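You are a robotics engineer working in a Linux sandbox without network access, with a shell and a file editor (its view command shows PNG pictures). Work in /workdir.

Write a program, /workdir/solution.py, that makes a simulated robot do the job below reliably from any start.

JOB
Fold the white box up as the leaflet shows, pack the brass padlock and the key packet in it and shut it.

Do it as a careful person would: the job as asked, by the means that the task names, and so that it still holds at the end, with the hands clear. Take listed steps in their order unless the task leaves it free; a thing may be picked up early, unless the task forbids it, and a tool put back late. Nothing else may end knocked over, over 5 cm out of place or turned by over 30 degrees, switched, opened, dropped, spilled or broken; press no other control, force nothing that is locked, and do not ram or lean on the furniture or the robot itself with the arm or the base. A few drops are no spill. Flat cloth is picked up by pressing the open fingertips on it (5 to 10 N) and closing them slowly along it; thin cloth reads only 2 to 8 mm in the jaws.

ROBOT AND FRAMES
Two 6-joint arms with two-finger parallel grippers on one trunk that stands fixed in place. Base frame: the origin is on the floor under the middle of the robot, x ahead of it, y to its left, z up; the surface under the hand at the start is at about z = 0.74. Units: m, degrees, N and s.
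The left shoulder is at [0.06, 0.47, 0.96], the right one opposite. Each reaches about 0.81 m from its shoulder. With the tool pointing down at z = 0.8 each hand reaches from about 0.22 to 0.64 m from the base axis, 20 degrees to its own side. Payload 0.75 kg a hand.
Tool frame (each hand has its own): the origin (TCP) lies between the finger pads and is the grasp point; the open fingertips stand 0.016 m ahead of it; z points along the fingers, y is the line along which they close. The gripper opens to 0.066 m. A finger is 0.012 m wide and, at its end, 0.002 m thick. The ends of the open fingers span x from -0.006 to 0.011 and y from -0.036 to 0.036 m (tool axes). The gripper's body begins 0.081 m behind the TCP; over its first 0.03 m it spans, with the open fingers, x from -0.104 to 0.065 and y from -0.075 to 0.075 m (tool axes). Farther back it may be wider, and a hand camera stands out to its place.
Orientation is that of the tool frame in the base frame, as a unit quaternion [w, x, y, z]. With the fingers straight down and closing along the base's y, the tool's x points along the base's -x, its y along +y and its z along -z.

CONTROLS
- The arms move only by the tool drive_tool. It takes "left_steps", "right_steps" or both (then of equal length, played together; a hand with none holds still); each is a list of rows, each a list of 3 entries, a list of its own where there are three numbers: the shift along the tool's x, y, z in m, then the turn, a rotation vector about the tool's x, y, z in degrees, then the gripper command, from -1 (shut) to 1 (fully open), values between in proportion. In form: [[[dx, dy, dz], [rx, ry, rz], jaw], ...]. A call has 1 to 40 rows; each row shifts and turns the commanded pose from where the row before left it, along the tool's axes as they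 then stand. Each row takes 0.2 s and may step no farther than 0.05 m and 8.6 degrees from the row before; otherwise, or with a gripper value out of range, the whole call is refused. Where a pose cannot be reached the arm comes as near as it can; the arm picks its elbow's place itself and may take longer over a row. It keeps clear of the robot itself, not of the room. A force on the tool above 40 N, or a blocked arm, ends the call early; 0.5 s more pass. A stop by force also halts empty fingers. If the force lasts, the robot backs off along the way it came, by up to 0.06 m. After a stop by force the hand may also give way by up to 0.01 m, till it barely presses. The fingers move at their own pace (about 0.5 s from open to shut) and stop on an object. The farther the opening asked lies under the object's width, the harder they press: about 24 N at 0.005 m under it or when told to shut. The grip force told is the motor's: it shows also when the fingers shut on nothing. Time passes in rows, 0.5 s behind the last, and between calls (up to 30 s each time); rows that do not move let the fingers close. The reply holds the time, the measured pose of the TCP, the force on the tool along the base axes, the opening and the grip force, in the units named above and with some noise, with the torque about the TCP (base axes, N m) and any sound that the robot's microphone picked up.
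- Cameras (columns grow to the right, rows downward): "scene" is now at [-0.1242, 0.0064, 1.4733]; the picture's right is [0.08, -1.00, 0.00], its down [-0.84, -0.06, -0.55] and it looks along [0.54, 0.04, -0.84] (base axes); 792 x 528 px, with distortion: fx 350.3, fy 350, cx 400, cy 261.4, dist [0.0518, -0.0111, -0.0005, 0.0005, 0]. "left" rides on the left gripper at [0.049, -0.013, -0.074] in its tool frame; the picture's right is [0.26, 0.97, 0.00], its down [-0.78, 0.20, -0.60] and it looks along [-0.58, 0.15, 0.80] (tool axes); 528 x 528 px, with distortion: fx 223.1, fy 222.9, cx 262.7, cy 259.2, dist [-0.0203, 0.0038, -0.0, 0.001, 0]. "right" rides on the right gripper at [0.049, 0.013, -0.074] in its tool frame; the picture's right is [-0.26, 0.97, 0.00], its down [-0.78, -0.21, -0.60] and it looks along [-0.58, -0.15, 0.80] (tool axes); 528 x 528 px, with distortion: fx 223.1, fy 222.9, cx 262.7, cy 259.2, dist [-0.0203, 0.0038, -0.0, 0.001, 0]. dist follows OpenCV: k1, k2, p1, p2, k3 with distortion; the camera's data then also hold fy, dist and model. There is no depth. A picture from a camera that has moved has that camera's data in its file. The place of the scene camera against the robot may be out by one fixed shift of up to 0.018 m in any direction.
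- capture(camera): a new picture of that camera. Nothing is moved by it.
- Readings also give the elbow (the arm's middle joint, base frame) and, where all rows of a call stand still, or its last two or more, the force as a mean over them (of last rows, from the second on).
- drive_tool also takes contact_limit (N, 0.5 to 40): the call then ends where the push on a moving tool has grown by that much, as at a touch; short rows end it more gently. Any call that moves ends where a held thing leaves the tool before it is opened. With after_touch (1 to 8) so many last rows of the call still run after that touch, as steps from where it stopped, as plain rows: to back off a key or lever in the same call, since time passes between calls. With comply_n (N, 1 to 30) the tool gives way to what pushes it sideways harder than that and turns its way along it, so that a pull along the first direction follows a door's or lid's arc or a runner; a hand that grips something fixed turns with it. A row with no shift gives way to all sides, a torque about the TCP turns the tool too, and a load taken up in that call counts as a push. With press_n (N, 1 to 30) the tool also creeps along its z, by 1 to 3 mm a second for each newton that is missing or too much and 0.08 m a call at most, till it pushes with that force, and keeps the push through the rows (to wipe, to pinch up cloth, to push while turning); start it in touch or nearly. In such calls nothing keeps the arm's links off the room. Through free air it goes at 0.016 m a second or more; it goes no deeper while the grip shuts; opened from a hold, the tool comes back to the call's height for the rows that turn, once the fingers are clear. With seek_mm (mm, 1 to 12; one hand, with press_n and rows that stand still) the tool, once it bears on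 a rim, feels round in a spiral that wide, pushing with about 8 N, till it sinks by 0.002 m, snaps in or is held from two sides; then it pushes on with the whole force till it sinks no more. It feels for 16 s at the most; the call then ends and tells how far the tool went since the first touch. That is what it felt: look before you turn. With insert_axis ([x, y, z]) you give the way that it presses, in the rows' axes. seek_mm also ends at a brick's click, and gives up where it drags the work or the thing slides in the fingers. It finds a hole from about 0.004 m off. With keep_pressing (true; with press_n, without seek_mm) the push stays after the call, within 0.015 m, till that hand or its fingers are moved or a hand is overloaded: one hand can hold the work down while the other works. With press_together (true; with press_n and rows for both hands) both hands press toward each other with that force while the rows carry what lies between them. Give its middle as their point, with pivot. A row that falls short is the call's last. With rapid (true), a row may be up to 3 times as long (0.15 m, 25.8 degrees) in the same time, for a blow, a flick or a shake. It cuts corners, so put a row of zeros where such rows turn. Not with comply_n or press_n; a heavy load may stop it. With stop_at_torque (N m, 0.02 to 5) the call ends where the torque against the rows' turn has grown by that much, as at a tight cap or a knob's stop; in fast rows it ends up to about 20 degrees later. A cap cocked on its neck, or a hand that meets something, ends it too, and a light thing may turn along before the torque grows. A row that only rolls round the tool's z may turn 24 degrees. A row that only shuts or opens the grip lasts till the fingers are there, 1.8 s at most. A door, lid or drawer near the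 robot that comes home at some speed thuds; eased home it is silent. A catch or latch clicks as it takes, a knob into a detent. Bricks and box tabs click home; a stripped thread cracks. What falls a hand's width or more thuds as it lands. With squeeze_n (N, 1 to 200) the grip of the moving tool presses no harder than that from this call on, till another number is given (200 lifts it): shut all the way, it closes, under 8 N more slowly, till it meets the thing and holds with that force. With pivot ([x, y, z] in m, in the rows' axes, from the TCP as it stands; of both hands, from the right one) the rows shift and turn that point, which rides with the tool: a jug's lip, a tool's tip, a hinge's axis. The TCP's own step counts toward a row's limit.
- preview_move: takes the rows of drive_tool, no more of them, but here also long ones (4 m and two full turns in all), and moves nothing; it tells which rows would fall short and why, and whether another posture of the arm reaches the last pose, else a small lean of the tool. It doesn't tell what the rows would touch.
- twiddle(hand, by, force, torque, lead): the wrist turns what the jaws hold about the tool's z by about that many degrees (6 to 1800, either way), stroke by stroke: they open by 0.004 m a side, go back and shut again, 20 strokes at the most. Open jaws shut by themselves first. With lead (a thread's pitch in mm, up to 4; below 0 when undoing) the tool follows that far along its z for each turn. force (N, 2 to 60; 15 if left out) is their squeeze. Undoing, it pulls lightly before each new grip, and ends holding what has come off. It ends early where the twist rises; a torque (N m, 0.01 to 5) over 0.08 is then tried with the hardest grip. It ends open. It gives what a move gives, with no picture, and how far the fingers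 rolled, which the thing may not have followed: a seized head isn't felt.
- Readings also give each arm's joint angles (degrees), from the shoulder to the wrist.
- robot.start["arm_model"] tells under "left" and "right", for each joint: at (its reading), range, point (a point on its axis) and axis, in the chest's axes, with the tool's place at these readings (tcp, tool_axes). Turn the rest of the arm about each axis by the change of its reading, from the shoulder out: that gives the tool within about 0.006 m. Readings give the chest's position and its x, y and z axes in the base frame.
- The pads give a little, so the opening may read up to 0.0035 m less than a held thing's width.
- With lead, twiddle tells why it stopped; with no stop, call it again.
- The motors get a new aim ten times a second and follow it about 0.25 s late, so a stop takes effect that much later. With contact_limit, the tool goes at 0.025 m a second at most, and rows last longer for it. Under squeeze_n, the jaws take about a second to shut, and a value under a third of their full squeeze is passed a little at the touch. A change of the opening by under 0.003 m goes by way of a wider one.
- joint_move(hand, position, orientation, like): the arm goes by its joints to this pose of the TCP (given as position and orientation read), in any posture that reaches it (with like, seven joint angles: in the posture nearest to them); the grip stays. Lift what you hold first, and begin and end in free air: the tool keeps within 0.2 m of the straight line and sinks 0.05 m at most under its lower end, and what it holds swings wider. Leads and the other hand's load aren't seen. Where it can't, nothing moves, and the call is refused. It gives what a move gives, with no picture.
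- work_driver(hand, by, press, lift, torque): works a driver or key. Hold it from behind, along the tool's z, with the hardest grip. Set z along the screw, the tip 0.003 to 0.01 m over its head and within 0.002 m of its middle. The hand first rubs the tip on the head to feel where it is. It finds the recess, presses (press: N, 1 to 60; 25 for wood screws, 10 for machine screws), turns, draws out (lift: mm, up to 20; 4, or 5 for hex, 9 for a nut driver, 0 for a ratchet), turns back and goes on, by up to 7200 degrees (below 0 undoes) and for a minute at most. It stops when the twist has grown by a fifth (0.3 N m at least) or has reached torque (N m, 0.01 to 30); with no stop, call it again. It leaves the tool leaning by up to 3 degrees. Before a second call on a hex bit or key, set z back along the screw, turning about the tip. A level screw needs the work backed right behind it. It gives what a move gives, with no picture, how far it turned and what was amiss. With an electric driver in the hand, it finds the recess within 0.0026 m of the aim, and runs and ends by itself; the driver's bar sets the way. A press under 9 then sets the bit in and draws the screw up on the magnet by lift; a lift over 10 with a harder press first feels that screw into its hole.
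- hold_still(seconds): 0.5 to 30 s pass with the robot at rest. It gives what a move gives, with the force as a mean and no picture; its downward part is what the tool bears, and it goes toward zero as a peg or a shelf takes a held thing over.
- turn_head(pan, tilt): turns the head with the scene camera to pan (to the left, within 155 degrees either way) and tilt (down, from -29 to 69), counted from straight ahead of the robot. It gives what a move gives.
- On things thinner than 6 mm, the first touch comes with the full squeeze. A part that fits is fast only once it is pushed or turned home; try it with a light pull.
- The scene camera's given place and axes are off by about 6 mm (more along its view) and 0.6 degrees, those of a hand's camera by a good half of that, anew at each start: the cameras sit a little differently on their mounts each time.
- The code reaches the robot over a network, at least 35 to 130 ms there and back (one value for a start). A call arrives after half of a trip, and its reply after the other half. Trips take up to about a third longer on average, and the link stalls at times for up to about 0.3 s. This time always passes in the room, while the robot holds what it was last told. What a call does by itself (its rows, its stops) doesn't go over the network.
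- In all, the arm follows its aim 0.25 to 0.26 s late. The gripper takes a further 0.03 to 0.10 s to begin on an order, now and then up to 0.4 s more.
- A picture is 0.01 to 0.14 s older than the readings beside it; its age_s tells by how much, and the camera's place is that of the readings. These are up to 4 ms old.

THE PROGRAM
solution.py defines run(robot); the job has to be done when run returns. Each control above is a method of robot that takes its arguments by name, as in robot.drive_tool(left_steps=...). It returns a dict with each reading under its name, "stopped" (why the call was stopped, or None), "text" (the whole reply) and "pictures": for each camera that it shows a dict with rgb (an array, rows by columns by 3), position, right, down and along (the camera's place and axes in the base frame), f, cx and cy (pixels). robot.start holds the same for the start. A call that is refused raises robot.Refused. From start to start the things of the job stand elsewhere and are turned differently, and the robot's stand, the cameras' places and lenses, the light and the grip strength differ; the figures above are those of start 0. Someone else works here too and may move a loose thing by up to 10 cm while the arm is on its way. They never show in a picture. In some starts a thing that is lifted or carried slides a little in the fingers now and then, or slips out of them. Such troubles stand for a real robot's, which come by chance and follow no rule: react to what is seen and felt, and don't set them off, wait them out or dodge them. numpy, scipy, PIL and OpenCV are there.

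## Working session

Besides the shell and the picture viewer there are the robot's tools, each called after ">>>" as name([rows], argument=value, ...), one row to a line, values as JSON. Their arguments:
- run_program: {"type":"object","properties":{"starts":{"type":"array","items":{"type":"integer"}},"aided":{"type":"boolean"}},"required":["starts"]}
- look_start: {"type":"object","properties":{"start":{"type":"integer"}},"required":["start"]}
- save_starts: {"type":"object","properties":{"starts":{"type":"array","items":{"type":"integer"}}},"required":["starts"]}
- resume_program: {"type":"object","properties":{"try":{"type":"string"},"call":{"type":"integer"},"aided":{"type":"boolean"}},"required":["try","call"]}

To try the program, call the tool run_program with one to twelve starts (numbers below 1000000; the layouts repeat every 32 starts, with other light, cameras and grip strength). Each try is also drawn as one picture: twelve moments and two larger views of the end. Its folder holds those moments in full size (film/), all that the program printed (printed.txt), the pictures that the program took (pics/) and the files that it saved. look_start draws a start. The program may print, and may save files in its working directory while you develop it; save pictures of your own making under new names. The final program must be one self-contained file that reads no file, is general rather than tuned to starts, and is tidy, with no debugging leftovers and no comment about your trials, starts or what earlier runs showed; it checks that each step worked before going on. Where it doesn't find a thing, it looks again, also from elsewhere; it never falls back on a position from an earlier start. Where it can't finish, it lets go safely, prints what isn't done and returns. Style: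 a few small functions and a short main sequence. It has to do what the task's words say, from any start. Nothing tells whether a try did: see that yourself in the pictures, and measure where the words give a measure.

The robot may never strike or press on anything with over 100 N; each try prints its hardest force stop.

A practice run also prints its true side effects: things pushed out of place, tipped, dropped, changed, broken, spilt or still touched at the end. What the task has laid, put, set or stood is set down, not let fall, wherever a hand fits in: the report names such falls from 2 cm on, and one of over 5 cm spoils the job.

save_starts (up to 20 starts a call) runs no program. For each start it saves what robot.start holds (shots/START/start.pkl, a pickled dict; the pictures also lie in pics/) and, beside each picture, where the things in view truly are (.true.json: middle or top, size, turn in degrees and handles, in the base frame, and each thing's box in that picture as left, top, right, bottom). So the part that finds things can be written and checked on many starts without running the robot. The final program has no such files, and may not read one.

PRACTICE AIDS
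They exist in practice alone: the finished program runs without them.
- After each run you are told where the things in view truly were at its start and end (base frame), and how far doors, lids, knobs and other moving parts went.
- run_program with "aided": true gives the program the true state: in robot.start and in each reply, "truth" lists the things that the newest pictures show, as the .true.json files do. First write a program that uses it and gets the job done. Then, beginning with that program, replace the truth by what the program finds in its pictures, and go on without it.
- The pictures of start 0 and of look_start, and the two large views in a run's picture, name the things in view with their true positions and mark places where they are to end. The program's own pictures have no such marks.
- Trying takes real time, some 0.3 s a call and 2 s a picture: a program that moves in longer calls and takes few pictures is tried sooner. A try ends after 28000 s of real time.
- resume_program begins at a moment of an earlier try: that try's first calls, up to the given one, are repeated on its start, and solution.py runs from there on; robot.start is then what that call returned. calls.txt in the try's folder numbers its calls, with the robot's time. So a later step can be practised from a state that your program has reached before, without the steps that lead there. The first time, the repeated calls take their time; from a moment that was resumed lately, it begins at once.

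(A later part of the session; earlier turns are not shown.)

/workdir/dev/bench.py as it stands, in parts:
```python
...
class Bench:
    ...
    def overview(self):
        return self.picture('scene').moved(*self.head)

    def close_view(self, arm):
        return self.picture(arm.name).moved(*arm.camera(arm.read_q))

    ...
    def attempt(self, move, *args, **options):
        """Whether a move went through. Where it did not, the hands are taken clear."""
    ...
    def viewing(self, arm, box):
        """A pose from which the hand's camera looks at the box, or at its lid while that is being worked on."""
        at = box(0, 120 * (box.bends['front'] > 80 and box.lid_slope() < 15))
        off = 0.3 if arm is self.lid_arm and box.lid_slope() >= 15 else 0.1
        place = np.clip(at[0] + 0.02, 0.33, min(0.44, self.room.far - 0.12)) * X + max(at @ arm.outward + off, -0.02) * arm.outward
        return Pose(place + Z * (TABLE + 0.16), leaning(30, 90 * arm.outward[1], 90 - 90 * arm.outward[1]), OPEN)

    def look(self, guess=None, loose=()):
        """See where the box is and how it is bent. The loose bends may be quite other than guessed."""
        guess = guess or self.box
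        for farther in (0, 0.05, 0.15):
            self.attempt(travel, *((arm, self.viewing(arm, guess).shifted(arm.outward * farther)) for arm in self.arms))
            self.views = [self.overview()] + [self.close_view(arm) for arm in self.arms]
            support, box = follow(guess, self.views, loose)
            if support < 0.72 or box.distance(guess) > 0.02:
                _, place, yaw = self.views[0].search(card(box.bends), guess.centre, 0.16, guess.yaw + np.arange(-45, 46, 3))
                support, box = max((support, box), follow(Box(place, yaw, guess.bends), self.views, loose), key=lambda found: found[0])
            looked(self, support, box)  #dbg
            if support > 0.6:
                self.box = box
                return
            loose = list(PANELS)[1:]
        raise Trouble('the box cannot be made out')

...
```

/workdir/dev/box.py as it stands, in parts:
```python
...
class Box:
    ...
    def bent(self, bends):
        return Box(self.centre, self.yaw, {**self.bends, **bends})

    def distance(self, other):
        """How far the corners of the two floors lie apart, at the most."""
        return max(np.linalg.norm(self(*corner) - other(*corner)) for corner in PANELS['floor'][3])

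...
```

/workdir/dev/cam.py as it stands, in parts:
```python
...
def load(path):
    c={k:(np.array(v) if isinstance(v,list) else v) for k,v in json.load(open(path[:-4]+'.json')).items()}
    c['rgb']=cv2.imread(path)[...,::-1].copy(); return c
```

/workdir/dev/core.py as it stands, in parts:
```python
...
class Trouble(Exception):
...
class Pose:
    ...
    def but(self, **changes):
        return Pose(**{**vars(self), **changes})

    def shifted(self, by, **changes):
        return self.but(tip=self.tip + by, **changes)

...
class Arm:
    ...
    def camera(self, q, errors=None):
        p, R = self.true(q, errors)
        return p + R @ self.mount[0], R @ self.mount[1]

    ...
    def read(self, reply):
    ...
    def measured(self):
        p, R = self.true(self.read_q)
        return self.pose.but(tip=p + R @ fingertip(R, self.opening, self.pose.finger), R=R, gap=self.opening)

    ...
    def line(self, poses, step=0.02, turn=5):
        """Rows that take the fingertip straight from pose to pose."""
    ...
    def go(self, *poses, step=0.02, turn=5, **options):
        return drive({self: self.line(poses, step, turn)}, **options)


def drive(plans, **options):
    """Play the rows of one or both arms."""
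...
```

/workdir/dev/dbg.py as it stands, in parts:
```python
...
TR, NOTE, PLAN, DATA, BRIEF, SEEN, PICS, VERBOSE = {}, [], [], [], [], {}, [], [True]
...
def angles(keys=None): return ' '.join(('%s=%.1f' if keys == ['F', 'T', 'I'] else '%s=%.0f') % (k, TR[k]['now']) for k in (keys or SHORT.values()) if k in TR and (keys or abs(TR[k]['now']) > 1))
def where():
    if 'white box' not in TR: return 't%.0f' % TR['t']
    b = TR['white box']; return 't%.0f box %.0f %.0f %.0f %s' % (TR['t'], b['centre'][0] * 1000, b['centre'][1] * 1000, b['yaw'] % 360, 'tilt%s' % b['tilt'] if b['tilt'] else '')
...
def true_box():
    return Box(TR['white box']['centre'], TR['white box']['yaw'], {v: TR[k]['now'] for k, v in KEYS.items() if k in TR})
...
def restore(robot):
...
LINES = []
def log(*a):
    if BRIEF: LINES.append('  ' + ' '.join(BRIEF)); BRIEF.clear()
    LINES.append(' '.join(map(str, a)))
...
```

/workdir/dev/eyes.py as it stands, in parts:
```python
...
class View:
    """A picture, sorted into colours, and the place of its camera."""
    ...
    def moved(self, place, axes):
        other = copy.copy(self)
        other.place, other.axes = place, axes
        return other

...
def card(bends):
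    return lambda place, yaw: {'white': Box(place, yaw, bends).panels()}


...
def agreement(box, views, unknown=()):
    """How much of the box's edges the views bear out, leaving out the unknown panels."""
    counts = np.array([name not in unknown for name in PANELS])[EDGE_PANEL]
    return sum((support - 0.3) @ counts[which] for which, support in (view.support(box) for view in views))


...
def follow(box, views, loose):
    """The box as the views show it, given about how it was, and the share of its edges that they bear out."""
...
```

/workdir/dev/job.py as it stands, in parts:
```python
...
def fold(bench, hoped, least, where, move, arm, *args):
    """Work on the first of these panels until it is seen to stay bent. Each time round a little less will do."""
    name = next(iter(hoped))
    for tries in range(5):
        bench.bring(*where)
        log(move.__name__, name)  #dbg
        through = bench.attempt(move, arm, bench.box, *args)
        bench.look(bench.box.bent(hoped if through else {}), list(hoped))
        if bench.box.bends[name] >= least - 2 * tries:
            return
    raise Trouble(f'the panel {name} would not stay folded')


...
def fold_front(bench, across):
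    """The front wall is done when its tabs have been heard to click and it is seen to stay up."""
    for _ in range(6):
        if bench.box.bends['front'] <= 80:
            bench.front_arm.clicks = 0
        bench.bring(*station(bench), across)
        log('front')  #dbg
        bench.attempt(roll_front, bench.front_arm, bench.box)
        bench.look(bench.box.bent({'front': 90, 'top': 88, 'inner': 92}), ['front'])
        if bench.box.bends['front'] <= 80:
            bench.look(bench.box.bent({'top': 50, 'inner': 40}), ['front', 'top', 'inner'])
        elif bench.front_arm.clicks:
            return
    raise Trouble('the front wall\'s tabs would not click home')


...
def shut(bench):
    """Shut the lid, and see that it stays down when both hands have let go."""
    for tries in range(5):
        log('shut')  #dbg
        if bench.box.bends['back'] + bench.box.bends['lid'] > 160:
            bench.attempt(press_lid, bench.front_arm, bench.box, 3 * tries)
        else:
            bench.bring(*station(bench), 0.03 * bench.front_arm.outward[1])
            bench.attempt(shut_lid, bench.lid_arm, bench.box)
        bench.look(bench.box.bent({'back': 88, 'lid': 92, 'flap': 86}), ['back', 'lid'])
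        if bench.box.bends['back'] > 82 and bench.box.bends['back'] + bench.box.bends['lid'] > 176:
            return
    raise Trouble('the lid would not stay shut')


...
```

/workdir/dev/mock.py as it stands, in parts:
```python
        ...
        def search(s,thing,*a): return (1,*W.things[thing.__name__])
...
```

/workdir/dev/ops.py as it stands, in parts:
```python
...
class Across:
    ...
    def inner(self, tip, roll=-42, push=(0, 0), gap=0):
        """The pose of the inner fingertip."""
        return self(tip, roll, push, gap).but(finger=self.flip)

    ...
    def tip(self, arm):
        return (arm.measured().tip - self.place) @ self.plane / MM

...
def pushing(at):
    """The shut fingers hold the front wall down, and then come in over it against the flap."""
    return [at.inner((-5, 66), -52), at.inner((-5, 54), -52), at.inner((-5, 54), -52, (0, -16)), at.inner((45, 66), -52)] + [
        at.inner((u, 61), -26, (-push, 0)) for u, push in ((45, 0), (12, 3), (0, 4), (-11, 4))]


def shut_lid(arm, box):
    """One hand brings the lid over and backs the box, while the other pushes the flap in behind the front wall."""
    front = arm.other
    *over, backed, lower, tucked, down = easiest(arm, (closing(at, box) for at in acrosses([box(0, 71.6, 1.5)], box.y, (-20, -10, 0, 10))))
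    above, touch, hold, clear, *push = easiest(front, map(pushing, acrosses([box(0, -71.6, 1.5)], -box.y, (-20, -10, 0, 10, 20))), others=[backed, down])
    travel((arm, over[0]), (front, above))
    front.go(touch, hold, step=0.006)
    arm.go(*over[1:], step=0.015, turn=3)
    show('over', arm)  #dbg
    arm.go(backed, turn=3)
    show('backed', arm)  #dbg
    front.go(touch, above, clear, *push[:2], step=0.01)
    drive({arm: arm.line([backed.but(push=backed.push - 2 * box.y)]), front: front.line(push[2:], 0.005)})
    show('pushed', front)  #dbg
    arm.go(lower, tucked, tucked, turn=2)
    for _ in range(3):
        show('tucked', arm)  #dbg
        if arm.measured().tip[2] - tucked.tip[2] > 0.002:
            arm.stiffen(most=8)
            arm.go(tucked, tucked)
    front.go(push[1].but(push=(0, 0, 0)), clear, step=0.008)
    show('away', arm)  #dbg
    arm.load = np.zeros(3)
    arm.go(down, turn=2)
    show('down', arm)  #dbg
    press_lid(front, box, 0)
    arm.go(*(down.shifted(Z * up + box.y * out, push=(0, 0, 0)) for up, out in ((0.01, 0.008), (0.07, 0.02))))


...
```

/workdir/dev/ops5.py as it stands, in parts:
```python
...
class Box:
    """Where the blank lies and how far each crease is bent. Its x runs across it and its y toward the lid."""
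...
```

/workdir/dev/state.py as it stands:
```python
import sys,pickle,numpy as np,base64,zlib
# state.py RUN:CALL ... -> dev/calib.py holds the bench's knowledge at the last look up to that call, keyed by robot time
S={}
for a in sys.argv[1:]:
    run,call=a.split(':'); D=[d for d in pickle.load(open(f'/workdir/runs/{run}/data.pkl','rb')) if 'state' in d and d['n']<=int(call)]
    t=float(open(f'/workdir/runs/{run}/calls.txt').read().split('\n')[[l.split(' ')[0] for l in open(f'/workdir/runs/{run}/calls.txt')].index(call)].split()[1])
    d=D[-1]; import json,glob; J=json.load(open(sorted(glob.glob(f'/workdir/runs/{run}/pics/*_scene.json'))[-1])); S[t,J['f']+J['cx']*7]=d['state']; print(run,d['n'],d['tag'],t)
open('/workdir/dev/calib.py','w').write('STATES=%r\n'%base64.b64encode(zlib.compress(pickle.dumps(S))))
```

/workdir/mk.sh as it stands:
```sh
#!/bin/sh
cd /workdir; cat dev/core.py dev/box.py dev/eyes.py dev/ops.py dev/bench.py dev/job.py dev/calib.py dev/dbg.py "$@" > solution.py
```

```bash
cd /workdir; grep -E "^ready|1st" runs/086_start129/log.txt | cut -c1-200; sed -n '/^def follow/,/^class Room/p' dev/eyes.py; awk '$1>=211 && $1<=240' runs/085_start129/calls.txt | cut -c1-150; echo; cat runs/08[346]_start*/log.txt | grep -c 1st; cat runs/08[346]_start*/log.txt | grep -E "1st\(-([6-9]|[1-9][0-9])|2nd\(-([89]|[1-9][0-9])" | cut -c1-190
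```

```text
ready [(10, np.float64(8.7)), (10, np.float64(2.3))] t93 box 422 -65 173  [-1.9  3.2] room 250 560 345
  off 0 1st(-2 R=26) 2nd(-6 R=38) R=137 rf=-4 rb=-4 [-28.  24.] held R=157 rf=-65 rb=-62 [-30.  18.] F[-3. -0. 21.]
  off 1 1st(-2 L=27) 2nd(-6 L=36) L=136 [-29.  28.] held L=150 lf=-42 lb=-37 [-25.  15.] F[15.  5. 17.]
  off -1 1st(-17 -) 2nd(-1 T=23 I=15) T=7 I=-0 [20. 43.] held - [20. 43.] F[-8. 12.  2.]
  off -1 1st(-6 F=1.6 T=32.3 I=15.1) 2nd(-6 F=8 I=13) T=39 I=15 [30. 41.] held - [30. 41.] F[-10.  17.   4.]
  off 2 1st(-2 lw=28) 2nd(-5 lw=38) lw=161 [-32.  12.] held lw=162 [-32.  11.] F[-2. -2.  3.]
  off -0 1st(-2 rw=19) 2nd(-3 rw=29) rw=157 [-27.  11.] held rw=159 [-30.  12.] F[-5. -3.  6.]
  off 1 1st(-1 flap=23) 2nd(-4 flap=39) flap=112 [-14.  32.] held - [-14.  32.] F[ -3. -11.   5.]
def follow(box, views, loose):
    """The box as the views show it, given about how it was, and the share of its edges that they bear out."""
    def score(each, unknown=()):
        return agreement(each, views, unknown) - sum(abs(each.bends[name] - box.bends[name]) for name in loose) / 15
    boxes = [settle(box, views, (16, 10, 6, 4), ())]
    for i, name in enumerate(loose):
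        peaks = []
        for each in boxes:
            row = [each.bent({name: bend}) for bend in range(-75 if 'ear' in name else -6, 118, 3)]
            scores = np.array([score(bent, loose[i + 1:]) for bent in row])
            peaks += [(scores[k], row[k]) for k in np.flatnonzero(scores == maximum_filter1d(scores, 7))]
        boxes = [each for _, each in sorted(peaks, key=lambda peak: -peak[0])[:2]]
    best = max((settle(each, views, (4, 3, 2), loose) for each in boxes), key=score)
    return np.concatenate([view.support(best)[1] for view in views]).mean(), best


class Room:
211 384.1 s capture
212 387.5 s drive_tool
213 389.0 s drive_tool
214 390.6 s drive_tool
215 392.6 s drive_tool
216 397.2 s drive_tool
217 401.7 s drive_tool
218 402.7 s drive_tool
219 405.1 s drive_tool
220 409.6 s drive_tool
221 414.3 s drive_tool
222 415.5 s drive_tool
223 416.6 s hold_still
224 418.8 s drive_tool
225 421.2 s drive_tool
226 422.6 s drive_tool
227 428.4 s drive_tool
228 433.3 s drive_tool
229 437.3 s drive_tool
230 442.8 s drive_tool
231 448.0 s drive_tool
232 452.4 s drive_tool
233 452.5 s capture
234 452.7 s capture
235 452.9 s capture
236 455.1 s drive_tool
237 455.2 s capture
238 455.4 s capture
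239 455.6 s capture
240 460.6 s drive_tool

108
  off -1 1st(-24 -) 2nd(-13 -) off -2 1st(-2 R=19) 2nd(-5 R=30) R=138 rf=-4 rb=-4 [-29.  24.] held R=158 rf=-71 rb=-71 [-31.  18.] F[ 1. -3. 22.]
  off 1 1st(-20 -) 2nd(-1 T=19 I=18) T=4 I=6 [24. 40.] held - [24. 40.] F[-7.  9.  3.]
  off 1 1st(-18 -) 2nd(1 F=4.6 T=13.7 I=13.4) F=-0.1 T=30.0 I=19.4 [39. 41.] held - [39. 41.] F[-12.  21.   7.]
  off -1 1st(-1 R=14) 2nd(-12 R=0) off -1 1st(-2 R=14) 2nd(-12 R=0) off -1 1st(-2 R=12) 2nd(-12 R=1)
  off -2 1st(-31 -) 2nd(-17 -) off -2 1st(-2 R=24) 2nd(-6 R=40) R=139 rf=-7 rb=-7 [-30.  25.] held R=156 rf=-61 rb=-61 [-32.  19.] F[-2.  2. 18.]
  off -0 1st(-1 lw=18) 2nd(-11 lw=4) off -2 1st(-2 lw=24) 2nd(-5 lw=39) lw=155 [-29.  14.] held lw=159 [-30.  12.] F[-10.   8.   5.]
  off -1 1st(-17 -) 2nd(-1 T=23 I=15) T=7 I=-0 [20. 43.] held - [20. 43.] F[-8. 12.  2.]
  off -1 1st(-6 F=1.6 T=32.3 I=15.1) 2nd(-6 F=8 I=13) T=39 I=15 [30. 41.] held - [30. 41.] F[-10.  17.   4.]
  off -1 1st(-2 rw=17) 2nd(-13 rw=2) off -3 1st(-4 rw=23)
```

```bash
cd /workdir; sed -n '/^def find_blank/,/^def follow/p' dev/eyes.py | sed -n '/^def agreement/,$p;/^def settle/,/^$/p' | head -40; ls runs/083_start48/pics | wc -l; ls runs/084_start38/pics | wc -l; cat runs/086_start72/pics/372_scene.json | head -c 600
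cat > dev/offline.py <<'E'
import sys, glob, json, pickle, types
sys.path.insert(0, '/workdir')
src = ''.join(open('/workdir/dev/%s.py' % n).read() for n in ('core', 'box', 'eyes', 'ops', 'bench', 'job', 'dbg'))
exec(src)
def pic(path):
    J = json.load(open(path[:-4] + '.json')); J['rgb'] = cv2.imread(path)[..., ::-1]; return J
def looks(run):
    """each look of a run: truth box, state, views"""
    D = [d for d in pickle.load(open(f'/workdir/runs/{run}/data.pkl', 'rb')) if d['tag'] == 'look']
    fs = sorted(glob.glob(f'/workdir/runs/{run}/pics/*.png'))
    trip = [fs[i:i + 3] for i in range(3, len(fs) - 2) if [f.split('_')[-1] for f in fs[i:i + 3]] == ['scene.png', 'left.png', 'right.png'] and int(fs[i + 2].split('/')[-1][:3]) - int(fs[i].split('/')[-1][:3]) == 2]
    trip = trip[-len(D):]; D = D[-len(trip):]
    for d, t in zip(D, trip):
        def views(d=d, t=t):
            st = d['state']; out = [View(pic(t[0])).moved(*st['rest']['head'])]
            for name, f, (e, m), q in zip(('left', 'right'), t[1:], st['arms'], d['q']):
                a = Arm.__new__(Arm); a.name, a.errors, a.mount = name, e, m
                out.append(View(pic(f)).moved(*a.camera(q)))
            return out
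        TR.clear(); TR.update(d['truth'])
        yield d, true_box(), views
E
cat > tmp/t1.py <<'E'
exec(open('/workdir/dev/offline.py').read())
import time
for run in sys.argv[1:]:
    L = list(looks(run))
    for i, (d, tb, views) in enumerate(L):
        prev = Box(*L[i-1][0]['state']['box'])
        if i and i == len(L) - 1 or run == '086_start73' and i == len(L) - 5:
            V = views(); o = '%s B=%.0f lid=%.0f |' % (run, tb.bends['back'], tb.bends['lid'])
            for g in ({'back': 88, 'lid': 92, 'flap': 86}, {'back': 48, 'lid': 46, 'flap': 60}, {'back': 37, 'lid': 2, 'flap': 60}):
                s, b = follow(prev.bent(g), V, ['back', 'lid'])
                o += ' %.2f/%.0f (%.0f %.0f %.0f)' % (s, agreement(b, V, ()), b.bends['back'], b.bends['lid'], b.bends['flap'])
            print(o)
E
OMP_NUM_THREADS=1 python3 tmp/t1.py 086_start72 086_start73 086_start66 086_start129 084_start38 084_start67 084_start74 084_start49
```

```text
def agreement(box, views, unknown=()):
    """How much of the box's edges the views bear out, leaving out the unknown panels."""
    counts = np.array([name not in unknown for name in PANELS])[EDGE_PANEL]
    return sum((support - 0.3) @ counts[which] for which, support in (view.support(box) for view in views))


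def settle(box, views, reaches, loose):
def settle(box, views, reaches, loose):
    """The box with its place and bends fitted to the views. The loose bends may change much."""
    """The box with its place and bends fitted to the views. The loose bends may change much."""
    def scene(x):
    def scene(x):
        return box.moved(x).bent({name: box.bends[name] + by for name, by in zip(names, x[3:])}), views
        return box.moved(x).bent({name: box.bends[name] + by for name, by in zip(names, x[3:])}), views
    names = list(PANELS)[1:]
    names = list(PANELS)[1:]
    return scene(fit(scene, [10, 10, 3] + [4 if name in loose else 0.5 for name in names], reaches))[0]
    return scene(fit(scene, [10, 10, 3] + [4 if name in loose else 0.5 for name in names], reaches))[0]



def follow(box, views, loose):
0
0
{"position": [-0.1212, -0.0, 1.4761], "right": [0.0001, -1.0, 0.0], "down": [-0.8192, -0.0001, -0.5736], "along": [0.5736, 0.0, -0.8192], "f": 359.2, "cx": 400.0, "cy": 261.4, "fy": 358.9, "dist": [0.0518, -0.0111, -0.0005, 0.0005, 0], "model": "radial", "age_s": 0.026}086_start72 B=47 lid=42 | 0.68/326 (100 79 86) 0.85/351 (45 43 60) 0.86/386 (48 40 61)
086_start73 B=50 lid=52 | 0.69/313 (101 74 85) 0.79/307 (51 44 57) 0.77/287 (49 52 60)
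086_start73 B=50 lid=52 | 0.69/311 (101 75 85) 0.80/304 (51 44 57) 0.76/277 (48 54 60)
086_start66 B=88 lid=94 | 0.84/551 (102 78 86) 0.90/520 (85 96 61) 0.86/469 (89 92 60)
086_start129 B=88 lid=93 | 0.89/583 (102 77 86) 0.94/553 (86 92 61) 0.82/508 (100 80 60)ls: cannot access 'runs/083_start48/pics': No such file or directory
ls: cannot access 'runs/084_start38/pics': No such file or directory
```

```bash
cd /workdir; cp -r dev keep/dev086
python3 - <<'E'
import sys; sys.path.insert(0,'/workdir/dev'); from sub import sub
sub('bench.py','''    def look(self, guess=None, loose=()):
        """See where the box is and how it is bent. The loose bends may be quite other than guessed."""
        guess = guess or self.box
        for farther in (0, 0.05, 0.15):
            self.attempt(travel, *((arm, self.viewing(arm, guess).shifted(arm.outward * farther)) for arm in self.arms))
            self.views = [self.overview()] + [self.close_view(arm) for arm in self.arms]
            support, box = follow(guess, self.views, loose)
            if support < 0.72 or box.distance(guess) > 0.02:
                _, place, yaw = self.views[0].search(card(box.bends), guess.centre, 0.16, guess.yaw + np.arange(-45, 46, 3))
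                support, box = max((support, box), follow(Box(place, yaw, guess.bends), self.views, loose), key=lambda found: found[0])
''','''    def look(self, *guesses, loose=()):
        """See where the box is and how it is bent, going by the best of the guesses. The loose bends may be quite other than guessed."""
        guesses = guesses or [self.box]
        first = guesses[0]
        for farther in (0, 0.05, 0.15):
            self.attempt(travel, *((arm, self.viewing(arm, first).shifted(arm.outward * farther)) for arm in self.arms))
            self.views = [self.overview()] + [self.close_view(arm) for arm in self.arms]
            found = [follow(guess, self.views, loose) for guess in guesses]
            support, box = max(found, key=lambda each: each[0])
            if support < 0.72 or box.distance(first) > 0.02:
                _, place, yaw = self.views[0].search(card(box.bends), first.centre, 0.16, first.yaw + np.arange(-45, 46, 3))
                found += [follow(Box(place, yaw, guess.bends), self.views, loose) for guess in guesses]
                support, box = max(found, key=lambda each: each[0])
''')
sub('job.py',"bench.look(bench.box.bent(hoped if through else {}), list(hoped))","bench.look(bench.box.bent(hoped if through else {}), loose=list(hoped))")
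sub('job.py','''        bench.look(bench.box.bent({'front': 90, 'top': 88, 'inner': 92}), ['front'])
        if bench.box.bends['front'] <= 80:
            bench.look(bench.box.bent({'top': 50, 'inner': 40}), ['front', 'top', 'inner'])
        elif bench.front_arm.clicks:
            return
''','''        bench.look(*(bench.box.bent(dict(zip(names, bends))) for bends in ((90, 88, 92), (45, 40, 55), (0, 12, 6))), loose=names[:1])
        if bench.box.bends['front'] <= 80:
            bench.look(loose=names)
        elif bench.front_arm.clicks:
            return
''')
sub('job.py','''it is seen to stay up."""
''','''it is seen to stay up."""
    names = ['front', 'top', 'inner']
''')
sub('job.py','''    for tries in range(5):
        log('shut')  #dbg''','''    names = ['back', 'lid', 'flap']
    for tries in range(5):
        log('shut')  #dbg''')
sub('job.py','''        bench.look(bench.box.bent({'back': 88, 'lid': 92, 'flap': 86}), ['back', 'lid'])
        if bench.box.bends['back'] > 82 and bench.box.bends['back'] + bench.box.bends['lid'] > 176:
''','''        bench.look(*(bench.box.bent(dict(zip(names, bends))) for bends in ((88, 92, 86), (48, 46, 60), (37, 2, 60))), loose=names[:2])
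        if bench.box.bends['back'] > 82 and bench.box.bends['back'] + bench.box.bends['lid'] > 176 and not any(map(bench.holds, (padlock, packet))):
''')
sub('ops.py','''    """The shut fingers hold the front wall down, and then come in over it against the flap."""''','''    """The shut fingers hold the front wall down, come in over it against the flap, and follow that down.

    The flap's edge has to stay near their tips; higher up it would catch."""''')
sub('ops.py',"at.inner((u, 61), -26, (-push, 0)) for u, push in ((45, 0), (12, 3), (0, 4), (-11, 4))]","at.inner((u, z), -26, (-push, 0)) for u, z, push in ((45, 76, 0), (12, 76, 3), (0, 76, 4), (-11, 74, 4), (-12, 62, 4))]")
sub('ops.py',"front: front.line(push[2:], 0.005)})","front: front.line(push[2:-1], 0.005)})")
sub('ops.py','''    arm.go(lower, tucked, tucked, turn=2)
''','''    drive({arm: arm.line([lower, tucked, tucked], turn=2), front: front.line(push[-1:], 0.004)})
''')
sub('ops.py','''    front.go(push[1].but(push=(0, 0, 0)), clear, step=0.008)
''','''    if arm.measured().tip[2] - tucked.tip[2] > 0.007:
        raise Trouble('the flap would not go in')
    front.go(push[-1].shifted(-box.y * 0.024, push=(0, 0, 0)), clear, step=0.008)
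''')
E
grep -n "look(" dev/*.py | grep -E "job|bench|ops|dbg.py|mock" | cut -c1-140
python3 dev/state.py 086_start72:339 086_start129:238; grep -h "tucked" runs/08[346]_start*/log.txt | sed 's/.* r e\[/e[/; s/.* l e\[/e[/' | cut -c1-14 | awk '{printf "%s ", $0; if (NR%3==0) print ""}'; cat dev/mock.py | sed -n 1,96p
```

```text
dev/bench.py:155:    def look(self, *guesses, loose=()):
dev/bench.py:188:                self.look(goal if self.attempt(slide, self.arms, box, goal) else box)
dev/bench.py:191:                self.look(box.moved([*(goal.centre - box.centre)[:2] / MM * 0.7, 0]))
dev/dbg.py:47:    bench.look()
dev/job.py:41:    bench.look()
dev/job.py:59:        bench.look(bench.box.bent(hoped if through else {}), loose=list(hoped))
dev/job.py:95:        bench.look(*(bench.box.bent(dict(zip(names, bends))) for bends in ((90, 88, 92), (45, 40, 55), (0, 12, 6))), loose=nam
dev/job.py:97:            bench.look(loose=names)
dev/job.py:123:        bench.look()
dev/job.py:137:        bench.look(*(bench.box.bent(dict(zip(names, bends))) for bends in ((88, 92, 86), (48, 46, 60), (37, 2, 60))), loose=n
086_start72 339 look 650.3
086_start129 238 look 457.2
e[ 3  2 12] r[ e[ 2  0 -1] r[ e[ 2  0 -1] r[ 
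e[ 1 -2 -3] r[ e[ 1 -2 -3] r[ e[ 1 -2 -3] r[ 
e[ 1 -3  0] r[ e[ 1 -3  0] r[ e[ 1 -3  0] r[ 
e[0 0 2] r[ 0  e[0 0 2] r[ 0  e[0 0 2] r[ 0  
e[ 0 -5 -3] r[ e[ 0 -5 -3] r[ e[ 0 -5 -3] r[ 
e[ 3  3 13] r[ e[ 3  4 12] r[ e[ 3  4 12] r[ 
e[ 2  2 10] r[ e[2 2 8] r[1 0 e[ 1  0 -2] r[ 
e[ 0 -3 -2] r[ e[ 0 -3 -2] r[ e[ 0 -3 -2] r[ 
e[ 1 -2  1] r[ e[ 1 -2  1] r[ e[ 1 -2  1] r[ 
e[-2 -4 -4] r[ e[-2 -4 -4] r[ e[-2 -4 -4] r[ 
e[ 2 -1 12] r[ e[ 3 -2 12] r[ e[ 3 -2 12] r[ 
e[ 2 -4 12] r[ e[ 1 -2 -1] r[ e[ 1 -2 -1] r[ 
e[ 2  3 13] r[ e[ 2  5 13] r[ e[ 2  5 12] r[ 
e[ 0 -3 -1] r[ e[ 0 -3 -1] r[ e[ 0 -3 -1] r[ 
e[ 3  2 13] r[ e[ 1  0 -2] r[ e[ 1  0 -2] r[ 
e[ 4  2 12] r[ e[ 4  2 12] r[ e[ 4  3 12] r[ 
e[ 3  2 14] r[ e[ 3  3 14] r[ e[ 3  3 14] r[ 
import sys, pickle, json, os, copy, time
import numpy as np
from scipy.spatial.transform import Rotation as Rot
from scipy.spatial.distance import cdist
from multiprocessing import Pool
q2R=lambda q:Rot.from_quat(np.roll(q,-1)).as_matrix()
ROOMS=pickle.load(open('/workdir/tmp/rooms.pkl','rb'))
def one(S):
    G={}; exec(open('/workdir/solution.py').read(),G); Box,Pose,Z=G['Box'],G['Pose'],G['Z']
    class W: pass
    W.box=Box(*ROOMS[S]['box']); T=ROOMS[S]['T']; W.op='start'; W.worst={}; W.t=0
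    W.things={'padlock':[np.r_[(T['brass padlock']['centre']+G['rot'](Z,T['brass padlock']['yaw'])@[0,-.016,0])[:2],.74],T['brass padlock']['yaw']],'packet':[np.r_[T['key packet']['centre'][:2],.74],T['key packet']['yaw']+90]}
    room=G['Room'].__new__(G['Room']); vars(room).update(ROOMS[S]['room']); room.right=room.left-0.95
    room.leaflet=np.array([[room.far+.35*h,y,.74+h] for h in np.arange(0,.27,.02) for y in np.arange(room.left-.56,room.left-.2,.015)])
    def note(k,v,lim):
        if v<lim and v<W.worst.get((W.op,k),9e9): W.worst[W.op,k]=v
    class Robot:
        class Refused(Exception): pass
        def __init__(s):
            s.start=pickle.load(open(f'/workdir/shots/{S}/start.pkl','rb'))
            s.st={k:v for k,v in s.start.items() if k!='pictures'}; s.st['text']=''; s.st['stopped']=None
            s.P={n:(np.array(s.st[n+'_position']),q2R(s.st[n+'_orientation'])) for n in('left','right')}
        def drive_tool(s,**kw):
            N=max(len(kw.get(n+'_steps',[])) for n in s.P); W.t+=N*.2+.6; rims=W.box.rims()
            for i in range(N):
                B={}
                for n in s.P:
                    p,R=s.P[n]
                    if n+'_steps' in kw:
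                        d,w,j=kw[n+'_steps'][i]
                        assert np.linalg.norm(d)<=0.05*(3 if kw.get('rapid') else 1) and np.linalg.norm(w)<=8.6*(3 if kw.get('rapid') else 1) and abs(j)<=1,(d,w,j,W.op)
                        p=p+R@d; R=R@Rot.from_rotvec(w,degrees=True).as_matrix(); s.P[n]=p,R; s.st[n+'_opening']=(j+1)*0.033
                    if n+'_steps' in kw: W.last[n]=W.meant.get(id(kw[n+'_steps'][i]),(None,W.last.get(n)))[1]
                    pm,Rm=W.last.get(n) or (p,R)
                    b=B[n]=np.c_[pm+G['BALLS'][:,:3]@Rm.T,G['BALLS'][:,3]]
                    if n+'_steps' in kw:
                        q=G['ik'](n,p,R); k=n[0]
                        if q is None: note(k+' REACH',-1,0); continue
                        s.st[n+'_joint angles']=np.insert(q*G['JOINT_SIGN'][n],2,0).tolist()
                        m=np.minimum(q-G['LOWEST'],G['HIGHEST']-q); note(k+' joint%d'%(m.argmin()+1),m.min(),-2 if m.argmin()==5 else 0); note(k+' reach',580-1000*np.linalg.norm(p-R[:,2]*.2-G['SHOULDER'][n]),5)
                        note(k+' plate',1000*(np.maximum(b[:,0]-.175,b[:,2]-.845)-b[:,3]).min(),6); note(k+' leaflet',1000*(cdist(b[:,:3],room.leaflet)-b[:,3:]).min(),6)
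                        note(k+' table',1000*(b[:-1,2]-b[:-1,3]-.74).min(),0)
                        if W.op not in ('raise_lid','shut_lid','press_lid'): note(k+' rims',1000*(cdist(b[:-1,:3],rims)-b[:-1,3:]).min(),3)
                note('hands',1000*(cdist(B['left'][:,:3],B['right'][:,:3])-B['left'][:,3:]-B['right'][:,3]).min(),5)
            for n,(p,R) in s.P.items(): s.st[n+'_position']=p.tolist(); s.st[n+'_orientation']=np.roll(Rot.from_matrix(R).as_quat(),1).tolist()
            return dict(s.st)
        def joint_move(s,hand,position,orientation,like=None):
            s.P[hand]=W.last[hand]=np.array(position),q2R(orientation)
            return s.drive_tool(**{hand+'_steps':[[[0,0,0],[0,0,0],min(1,s.st[hand+'_opening']/0.033-1)]]})
        def hold_still(s,seconds): W.t+=seconds; return dict(s.st)
        def turn_head(s,**kw): return dict(s.st)
    A=G['Arm']; _read=A.read; _row=A.row; W.meant={}; W.last={}
    def row(a,q,pose):
        r=_row(a,q,pose); W.meant[id(r)]=r,G['fk'](a.name,q); return r
    A.row=row
    def read(a,r):
        _read(a,r)
        if hasattr(a,'pose'): a.opening=a.pose.gap; a.grip=0
    A.read=read; A.measured=lambda a:a.pose if hasattr(a,'q') and not a.adrift else a.pose.but(tip=a.read_pose[0]+a.read_pose[1]@G['fingertip'](a.read_pose[1],a.opening,a.pose.finger),R=a.read_pose[1])
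    class V:
        def search(s,thing,*a): return (1,*W.things[thing.__name__])
    Bn=G['Bench']; Bn.overview=Bn.close_view=Bn.picture=lambda *a:V(); Bn.look_over=lambda b:None
    G['follow']=lambda *a:(1,W.box); G['looked']=G['found']=lambda *a:None; G['show']=lambda *a:None; G['moved']=lambda:''; G['where']=lambda:''; G['state']=lambda a:''
    V.search=lambda s,thing,*a:(1,*W.things[thing.__name__]) if thing.__name__ in W.things else (1,W.box.centre,W.box.yaw)
    def wrap(name,after=None,label=None):
        f=G[name]
        def g(*a,**k):
            W.op=name+(label(*a) if label else ''); o=f(*a,**k)
            if after: after(*a)
            W.op='after '+W.op; return o
        g.__name__=name; G[name]=g
    def setb(b): W.box=W.box.bent(b)
    def slid(arms,box,goal): W.box=Box(goal.centre,goal.yaw,W.box.bends)
    def dragged(arm,box,goal): by=goal.centre-box.centre; by*=min(1.2,.12/np.linalg.norm(by))*.75; W.box=box.moved([*by[:2]*1000,0])
    def fetched(b,arm,thing,place,yaw,goal,yaws,high):
        W.things[thing.__name__]=[place+W.raked,yaw] if W.raked is not None else [np.r_[goal[:2],.74],yaws[0]]; W.raked=None
    W.raked=None
    def raked(arm,place): to=(G['SHOULDER'][arm.name]-place)*(1,1,0); W.raked=G['unit'](to)*(min(.13,np.linalg.norm(to)-.57)+.02)
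    wrap('rake',raked)
    def rolled(a,b): setb(dict(front=90,top=88,inner=92)); a.clicks=2
    wrap('slide',slid); wrap('drag',dragged); wrap('fetch',fetched,lambda *a:a[2].__name__[2:4]+('P' if a[-1]>.05 else '')); wrap('roll_front',rolled)
    wrap('raise_side',lambda a,b,s:setb({('side',s):90,('ear',s,1):-18,('ear',s,-1):-18}),lambda a,b,s:'NF'[int(b.x[0]*s>0)]); wrap('fold_ear',lambda a,b,s,e:setb({('ear',s,e):90}),lambda a,b,s,e:'NF'[int(b.x[0]*s>0)]+'fb'[e>0])
    wrap('crease_wing',lambda a,b,s:setb({('wing',s):92}),lambda a,b,s:'NF'[int(b.x[0]*s>0)]); wrap('crease_flap',lambda *k:setb(dict(flap=60))); wrap('raise_lid',lambda *k:setb(dict(back=37,lid=3))); wrap('shut_lid',lambda *k:setb(dict(back=88,lid=92)))
    G['TR']['t']=0; Bn.holds=lambda b,thing:np.linalg.norm((W.things[thing.__name__][0]-W.box.centre)[:2])<0.05
    b=Bn(Robot()); b.box=W.box; G['Room']=lambda *a:room; b.take_in(None); out='ok'
    try:
        for a in b.arms: a.leaflet=room.leaflet; a.home(G['parked'](a))
        W.op='survey'
        for a in b.arms: b.take_survey(a)
        G['job'](b)
    except G['Trouble'] as e: out='FAILED %s %s'%(W.op,e)
    tr=[l for l in G['LINES'] if 'TROUBLE' in l]
    return '%2d %s t%.0f %s %s'%(S,out,W.t,'; '.join('%s %s %.0f'%(*k,v) for k,v in W.worst.items()),tr[:2] if tr else '')
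if __name__=='__main__':
    with Pool(2) as p:
        for o in p.imap(one,list(map(int,sys.argv[1:])) or range(32)): print(o,flush=True)
```

```bash
cd /workdir; cat > dev/j1.py <<'E'
def main(robot):
    bench = restore(robot)
    log('truth', where(), angles())
    if TR['B']['now'] > 20:
        shut(bench); return
    names = ['front', 'top', 'inner']
    bench.look(*(bench.box.bent(dict(zip(names, bends))) for bends in ((90, 88, 92), (45, 40, 55), (0, 12, 6))), loose=names[:1])
    bench.look(loose=names)
    bench.attempt(roll_front, bench.front_arm, bench.box)
    bench.look(*(bench.box.bent(dict(zip(names, bends))) for bends in ((90, 88, 92), (45, 40, 55), (0, 12, 6))), loose=names[:1])
def run(robot, run0=run):
    run0(robot); print('\n'.join(l[:170] for l in LINES[:-1]))
E
./mk.sh dev/j1.py
```

```text
(no output)
```

>>> resume_program(try="085_start129", call=239, aided=true)

```text
start 129: the program ran to its end; ended at 502 s after 27 calls; force stops 0; side effects: none; picture: runs/087_start129/film.png
truly, at the start (base frame, m): white box middle [0.422, -0.065, 0.741], turned 173.0 degrees; brass padlock middle [0.492, 0.198, 0.748], turned 16.0 degrees; white box inside top [0.422, -0.066, 0.743], turned 173.0 degrees; key packet middle [0.41, 0.216, 0.748], turned 3.0 degrees; white box right side middle [0.31, -0.051, 0.741], turned to -0.0 degrees (shut 90.0, open 0.0); white box right front ear middle [0.322, 0.046, 0.741], turned to -0.0 degrees (shut 90.0, open 0.0); white box right back ear middle [0.298, -0.148, 0.741], turned to 0.0 degrees (shut 90.0, open 0.0); white box inner wall middle [0.441, 0.092, 0.741], turned to -0.0 degrees (shut 90.0, open 0.0); white box wall top middle [0.438, 0.063, 0.741], turned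 to -0.0 degrees (shut 90.0, open 0.0); white box front wall middle [0.434, 0.033, 0.741], turned to -0.0 degrees (shut 90.0, open 0.0); white box back wall middle [0.41, -0.162, 0.741], turned to -0.0 degrees (shut 90.0, open 0.0); white box right lid wing middle [0.298, -0.245, 0.741], turned to 0.0 degrees (shut 90.0, open 0.0); white box lid middle [0.399, -0.254, 0.741], turned to 0.0 degrees (shut 90.0, open 0.0); white box left side middle [0.535, -0.078, 0.741], turned to -0.0 degrees (shut 90.0, open 0.0); white box left front ear middle [0.546, 0.019, 0.741], turned to -0.0 degrees (shut 90.0, open 0.0); white box left back ear middle [0.523, -0.175, 0.741], turned to 0.0 degrees (shut 90.0, open 0.0)
truly, at the end (base frame, m): white box middle [0.382, -0.033, 0.741], turned 179.0 degrees; brass padlock middle [0.49, 0.277, 0.748], turned 91.0 degrees; white box inside top [0.382, -0.035, 0.743], turned 179.0 degrees; key packet middle [0.324, 0.277, 0.748], turned -1.0 degrees; white box inner wall middle [0.383, 0.056, 0.799], turned to 69.4 degrees (shut 90.0, open 0.0); white box left side middle [0.468, -0.034, 0.768], turned to 90.4 degrees (shut 90.0, open 0.0); white box left front ear middle [0.44, 0.035, 0.768], turned to 88.4 degrees (shut 90.0, open 0.0); white box wall top middle [0.383, 0.078, 0.781], turned to 33.7 degrees (shut 90.0, open 0.0); white box left back ear middle [0.438, -0.101, 0.768], turned to 91.7 degrees (shut 90.0, open 0.0); white box right front ear middle [0.326, 0.036, 0.768], turned to 88.8 degrees (shut 90.0, open 0.0); white box front wall middle [0.383, 0.058, 0.76], turned to 43.5 degrees (shut 90.0, open 0.0); white box lid middle [0.379, -0.224, 0.742], turned to -0.1 degrees (shut 90.0, open 0.0); white box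 right side middle [0.295, -0.032, 0.768], turned to 90.5 degrees (shut 90.0, open 0.0); white box right back ear middle [0.324, -0.099, 0.768], turned to 92.3 degrees (shut 90.0, open 0.0); white box lid flap middle [0.378, -0.313, 0.741], turned to 0.0 degrees (shut 90.0, open 0.0); white box left lid wing middle [0.481, -0.229, 0.742], turned to 0.1 degrees (shut 90.0, open 0.0)
truly, parts that move: white box right side turns from 90 (shut) to 0 (open) degrees: -0 at the start, -0 to 155.3 on the way, 90.5 at the end; white box right front ear turns from 90 (shut) to 0 (open) degrees: -0 at the start, -60 to 159.1 on the way, 88.8 at the end; white box right back ear turns from 90 (shut) to 0 (open) degrees: 0 at the start, -60 to 161.5 on the way, 92.3 at the end; white box inner wall turns from 90 (shut) to 0 (open) degrees: -0 at the start, -0.2 to 121.9 on the way, 69.4 at the end; white box wall top turns from 90 (shut) to 0 (open) degrees: -0 at the start, -0.3 to 60.3 on the way, 33.7 at the end; white box front wall turns from 90 (shut) to 0 (open) degrees: -0 at the start, -0 to 90.5 on the way, 43.5 at the end; white box back wall turns from 90 (shut) to 0 (open) degrees: -0 at the start, -0.1 to 0.3 on the way, 0.3 at the end; white box right lid wing turns from 90 (shut) to 0 (open) degrees: 0 at the start, 0 to 0.1 on the way, 0.1 at the end
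END t501 box 382 -33 179  R=90 L=90 rf=89 lf=88 rb=92 lb=92 F=44 T=34 I=69
look#7 0.73 t459 box 383 -33 179  d[-1 -1] 0.3 R=90(-0) L=90(-0) rf=88(+4) lf=88(+4) rb=92(+1) lb=92(+0) F=43(-47) T=33(-6) I=68(-82) 
truth t459 box 383 -33 179  R=90 L=90 rf=88 lf=88 rb=92 lb=92 F=43 T=33 I=68
look#11 0.95 t461 box 383 -33 179  d[ 0 -1] 0.3 T=33(+8) I=68(-13) 
look#15 0.92 t465 box 383 -33 179  d[ 0 -1] 0.3 T=33(+38) I=68(-37) 
  creased t474 box 384 -33 179  - l e[-1  2 -1] r[0 0 0] F[-3  2  3] g65.9/0
  over t477 box 384 -32 179  rf=90 lf=90 F=90 l e[-2 -2  2] r[0 0 0] F[-8 12  6] g66.0/0
  tight  F=90.5 T=58.2 I=121.2 l e[-2  1 -6] r[0 0 0] F[  9 -11 -13] g8.3/25
  slid  F=90.5 T=60.3 I=119.2 l e[-2  1 -4] r[0 0 0] F[ 3 -6 21] g8.3/24
  free t492 box 384 -31 179  F=52.0 T=33.8 I=69.5 l e[ 1 -2  3] r[-1  0  0] F[ 1 -2  4] g0.0/19
  pressed  F=43.5 T=33.7 I=70.2 l e[ 1  1 -1] r[0 0 0] F[ 0 -1 -7] g0.0/19
look#27 0.94 t501 box 382 -33 179  d[-1 -1] 0.6 T=34(+7) I=69(-14)
```

>>> resume_program(try="086_start72", call=339, aided=true)

```text
start 72: the program ran to its end; ended at 814 s after 99 calls; force stops 3, the hardest at 40 N; side effects: none; picture: runs/088_start72/film.png
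truly, at the start (base frame, m): white box middle [0.342, 0.023, 0.741], turned -151.0 degrees; brass padlock middle [0.309, 0.299, 0.748], turned 152.0 degrees; white box inside top [0.343, 0.021, 0.743], turned -151.0 degrees; key packet middle [0.438, 0.278, 0.748], turned -91.0 degrees; white box right side middle [0.244, -0.033, 0.741], turned to -0.0 degrees (shut 90.0, open 0.0); lever key middle [0.315, 0.627, 0.781], turned -90.0 degrees; white box right front ear middle [0.196, 0.052, 0.741], turned to -0.0 degrees (shut 90.0, open 0.0); white box front wall middle [0.294, 0.108, 0.741], turned to -0.0 degrees (shut 90.0, open 0.0); white box right back ear middle [0.292, -0.118, 0.741], turned to 0.0 degrees (shut 90.0, open 0.0); white box back wall middle [0.391, -0.063, 0.741], turned to -0.0 degrees (shut 90.0, open 0.0); white box wall top middle [0.28, 0.134, 0.741], turned to -0.0 degrees (shut 90.0, open 0.0); white box inner wall middle [0.265, 0.16, 0.741], turned to -0.0 degrees (shut 90.0, open 0.0); white box left side middle [0.441, 0.078, 0.741], turned to -0.0 degrees (shut 90.0, open 0.0); white box left front ear middle [0.393, 0.163, 0.741], turned to -0.0 degrees (shut 90.0, open 0.0); cover screw middle [0.313, 0.657, 0.765], turned 90.0 degrees; white box left back ear middle [0.489, -0.007, 0.741], turned to 0.0 degrees (shut 90.0, open 0.0)
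truly, at the end (base frame, m): white box middle [0.408, 0.051, 0.741], turned -170.0 degrees; brass padlock middle [0.442, 0.044, 0.751], turned -169.0 degrees; white box inside top [0.408, 0.049, 0.743], turned -170.0 degrees; key packet middle [0.375, 0.048, 0.751], turned -77.0 degrees; white box wall top middle [0.396, 0.118, 0.794], turned to 94.6 degrees (shut 90.0, open 0.0); white box lid flap middle [0.418, -0.001, 0.923], turned to 46.7 degrees (shut 90.0, open 0.0); white box front wall middle [0.395, 0.121, 0.768], turned to 89.5 degrees (shut 90.0, open 0.0); white box inner wall middle [0.396, 0.114, 0.768], turned to 84.6 degrees (shut 90.0, open 0.0); white box left lid wing middle [0.499, -0.002, 0.846], turned to 96.0 degrees (shut 90.0, open 0.0); white box lid middle [0.424, -0.036, 0.848], turned to 52.7 degrees (shut 90.0, open 0.0); white box left side middle [0.493, 0.066, 0.768], turned to 91.3 degrees (shut 90.0, open 0.0); white box right lid wing middle [0.341, -0.031, 0.846], turned to 92.6 degrees (shut 90.0, open 0.0); white box right side middle [0.323, 0.035, 0.768], turned to 90.5 degrees (shut 90.0, open 0.0); white box left back ear middle [0.476, -0.006, 0.767], turned to 91.2 degrees (shut 90.0, open 0.0); white box right back ear middle [0.364, -0.025, 0.768], turned to 93.4 degrees (shut 90.0, open 0.0); white box back wall middle [0.424, -0.036, 0.762], turned to 51.6 degrees (shut 90.0, open 0.0)
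truly, parts that move: white box right side turns from 90 (shut) to 0 (open) degrees: -0 at the start, -0 to 157.1 on the way, 90.5 at the end; white box right front ear turns from 90 (shut) to 0 (open) degrees: -0 at the start, -66.3 to 158.5 on the way, 89.6 at the end; white box front wall turns from 90 (shut) to 0 (open) degrees: -0 at the start, -0.1 to 90.5 on the way, 89.5 at the end; white box right back ear turns from 90 (shut) to 0 (open) degrees: 0 at the start, -63.1 to 162.2 on the way, 93.4 at the end; white box back wall turns from 90 (shut) to 0 (open) degrees: -0 at the start, -0.1 to 90.6 on the way, 51.6 at the end; white box wall top turns from 90 (shut) to 0 (open) degrees: -0 at the start, -0 to 94.9 on the way, 94.6 at the end; white box inner wall turns from 90 (shut) to 0 (open) degrees: -0 at the start, -0.1 to 110 on the way, 84.6 at the end; white box left side turns from 90 (shut) to 0 (open) degrees: -0 at the start, -0 to 157.3 on the way, 91.3 at the end
0) rf=90(+1) lf=90(+5) rb=90(+4) lb=90(+2) F=90(+1) T=95(-9) I=84(+7) B=47(+52) lid=42(+37) flap=62(+23) rw=94
truth t653 box 392 44 181  R=91 L=91 rf=90 lf=90 rb=90 lb=90 F=90 T=95 I=84 B=47 lid=42 rw=94 lw=96 flap=62
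shut
  pressed t665 box 392 44 181  - l e[-2  0 -2] r[0 0 0] F[0 0 4] g0.2/23
look#16 0.87 t670 box 392 44 181  d[0 2] -0.2 T=95(-9) I=84(+7) 
shut
look#24 0.86 t686 box 389 34 182  d[0 1] -0.2 T=95(-8) I=84(+7) r0.93[ 0.9  0.5  0.  -1.  -0.2 -5.1  0.9]
  over t694 box 389 34 182  B=87 lid=67 flap=66 r e[-4 11 22] r[2 0 0] F[-1 -2 22] g64.3/0
  backed  B=90 lid=63 flap=70 r e[-3 13 23] r[2 0 0] F[-7 -8 20] g64.3/0
  pushed t702 box 390 34 182  lid=84 flap=46 l e[-7 -6  3] r[ 0  0 -1] F[-8  7  3] g0.0/26
  tucked  B=89 lid=86 flap=39 r e[-4 14 18] r[ 2 -1  0] F[-5 -6 22] g64.2/0
  tucked  - r e[-4 13 18] r[ 2 -1  0] F[ 0  0 30] g63.9/0
  tucked  - r e[-4 14 18] r[ 2 -1  0] F[-2 -3 30] g63.7/0
  TROUBLE shut_lid the flap would not go in t706 box 390 34 182  -
look#44 0.80 t716 box 382 22 182  d[0 2] 0.2 T=94(-8) I=85(+7) B=52(-4) lid=53(+5) flap=47(+39) 
shut
  ! 727.0 stopped in row 11 (right hand): the force on the tool passed its limit at 40 N (the readings are from after th
  TROUBLE shut_lid the arms were stopped: stopped in row 11 (right hand): the force on the tool passed its li t727 box 402 41 192  rb=95 lb=95 B=61 lid=61
look#57 0.83 t736 box 401 44 192  d[-1  1] 0.3 rb=93(-0) lb=91(+0) T=94(-8) I=85(+7) lid=53(-8) flap=47(+10) 
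shut
look#65 0.85 t758 box 389 31 182  d[0 2] -0.1 T=94(-8) I=85(+7) B=51(+5) lid=52(-8) flap=47(+8) r1.06[ 1.1  0.7  0.1 -0.9 -0.2 -5.1  0.9]
  ! 766.3 stopped in row 11 (right hand): the force on the tool passed its limit at 40 N (the readings are from after th
  TROUBLE shut_lid the arms were stopped: stopped in row 11 (right hand): the force on the tool passed its li t766 box 409 51 191  rb=100 lb=98 B=60 lid=61
look#78 0.84 t775 box 408 53 191  d[0 1] -0.3 T=95(-8) I=85(+7) B=52(+5) lid=53(-8) flap=47(+9) 
shut
look#86 0.86 t796 box 390 30 182  d[0 3] -0.2 T=94(-8) I=85(+7) B=51(+5) lid=52(-8) flap=47(+8) r1.13[ 0.9  0.5  0.1 -1.  -0.2 -4.8  1.1]
  ! 804.4 stopped in row 11 (right hand): the force on the tool passed its limit at 40 N (the readings are from after th
  TROUBLE shut_lid the arms were stopped: stopped in row 11 (right hand): the force on the tool passed its li t804 box 409 49 191  rb=100 lb=97 B=61 lid=61
look#99 0.82 t813 box 408 51 190  d[0 1] 0.4 T=95(-8) I=85(+7) lid=53(-9) flap=47(+10)
```

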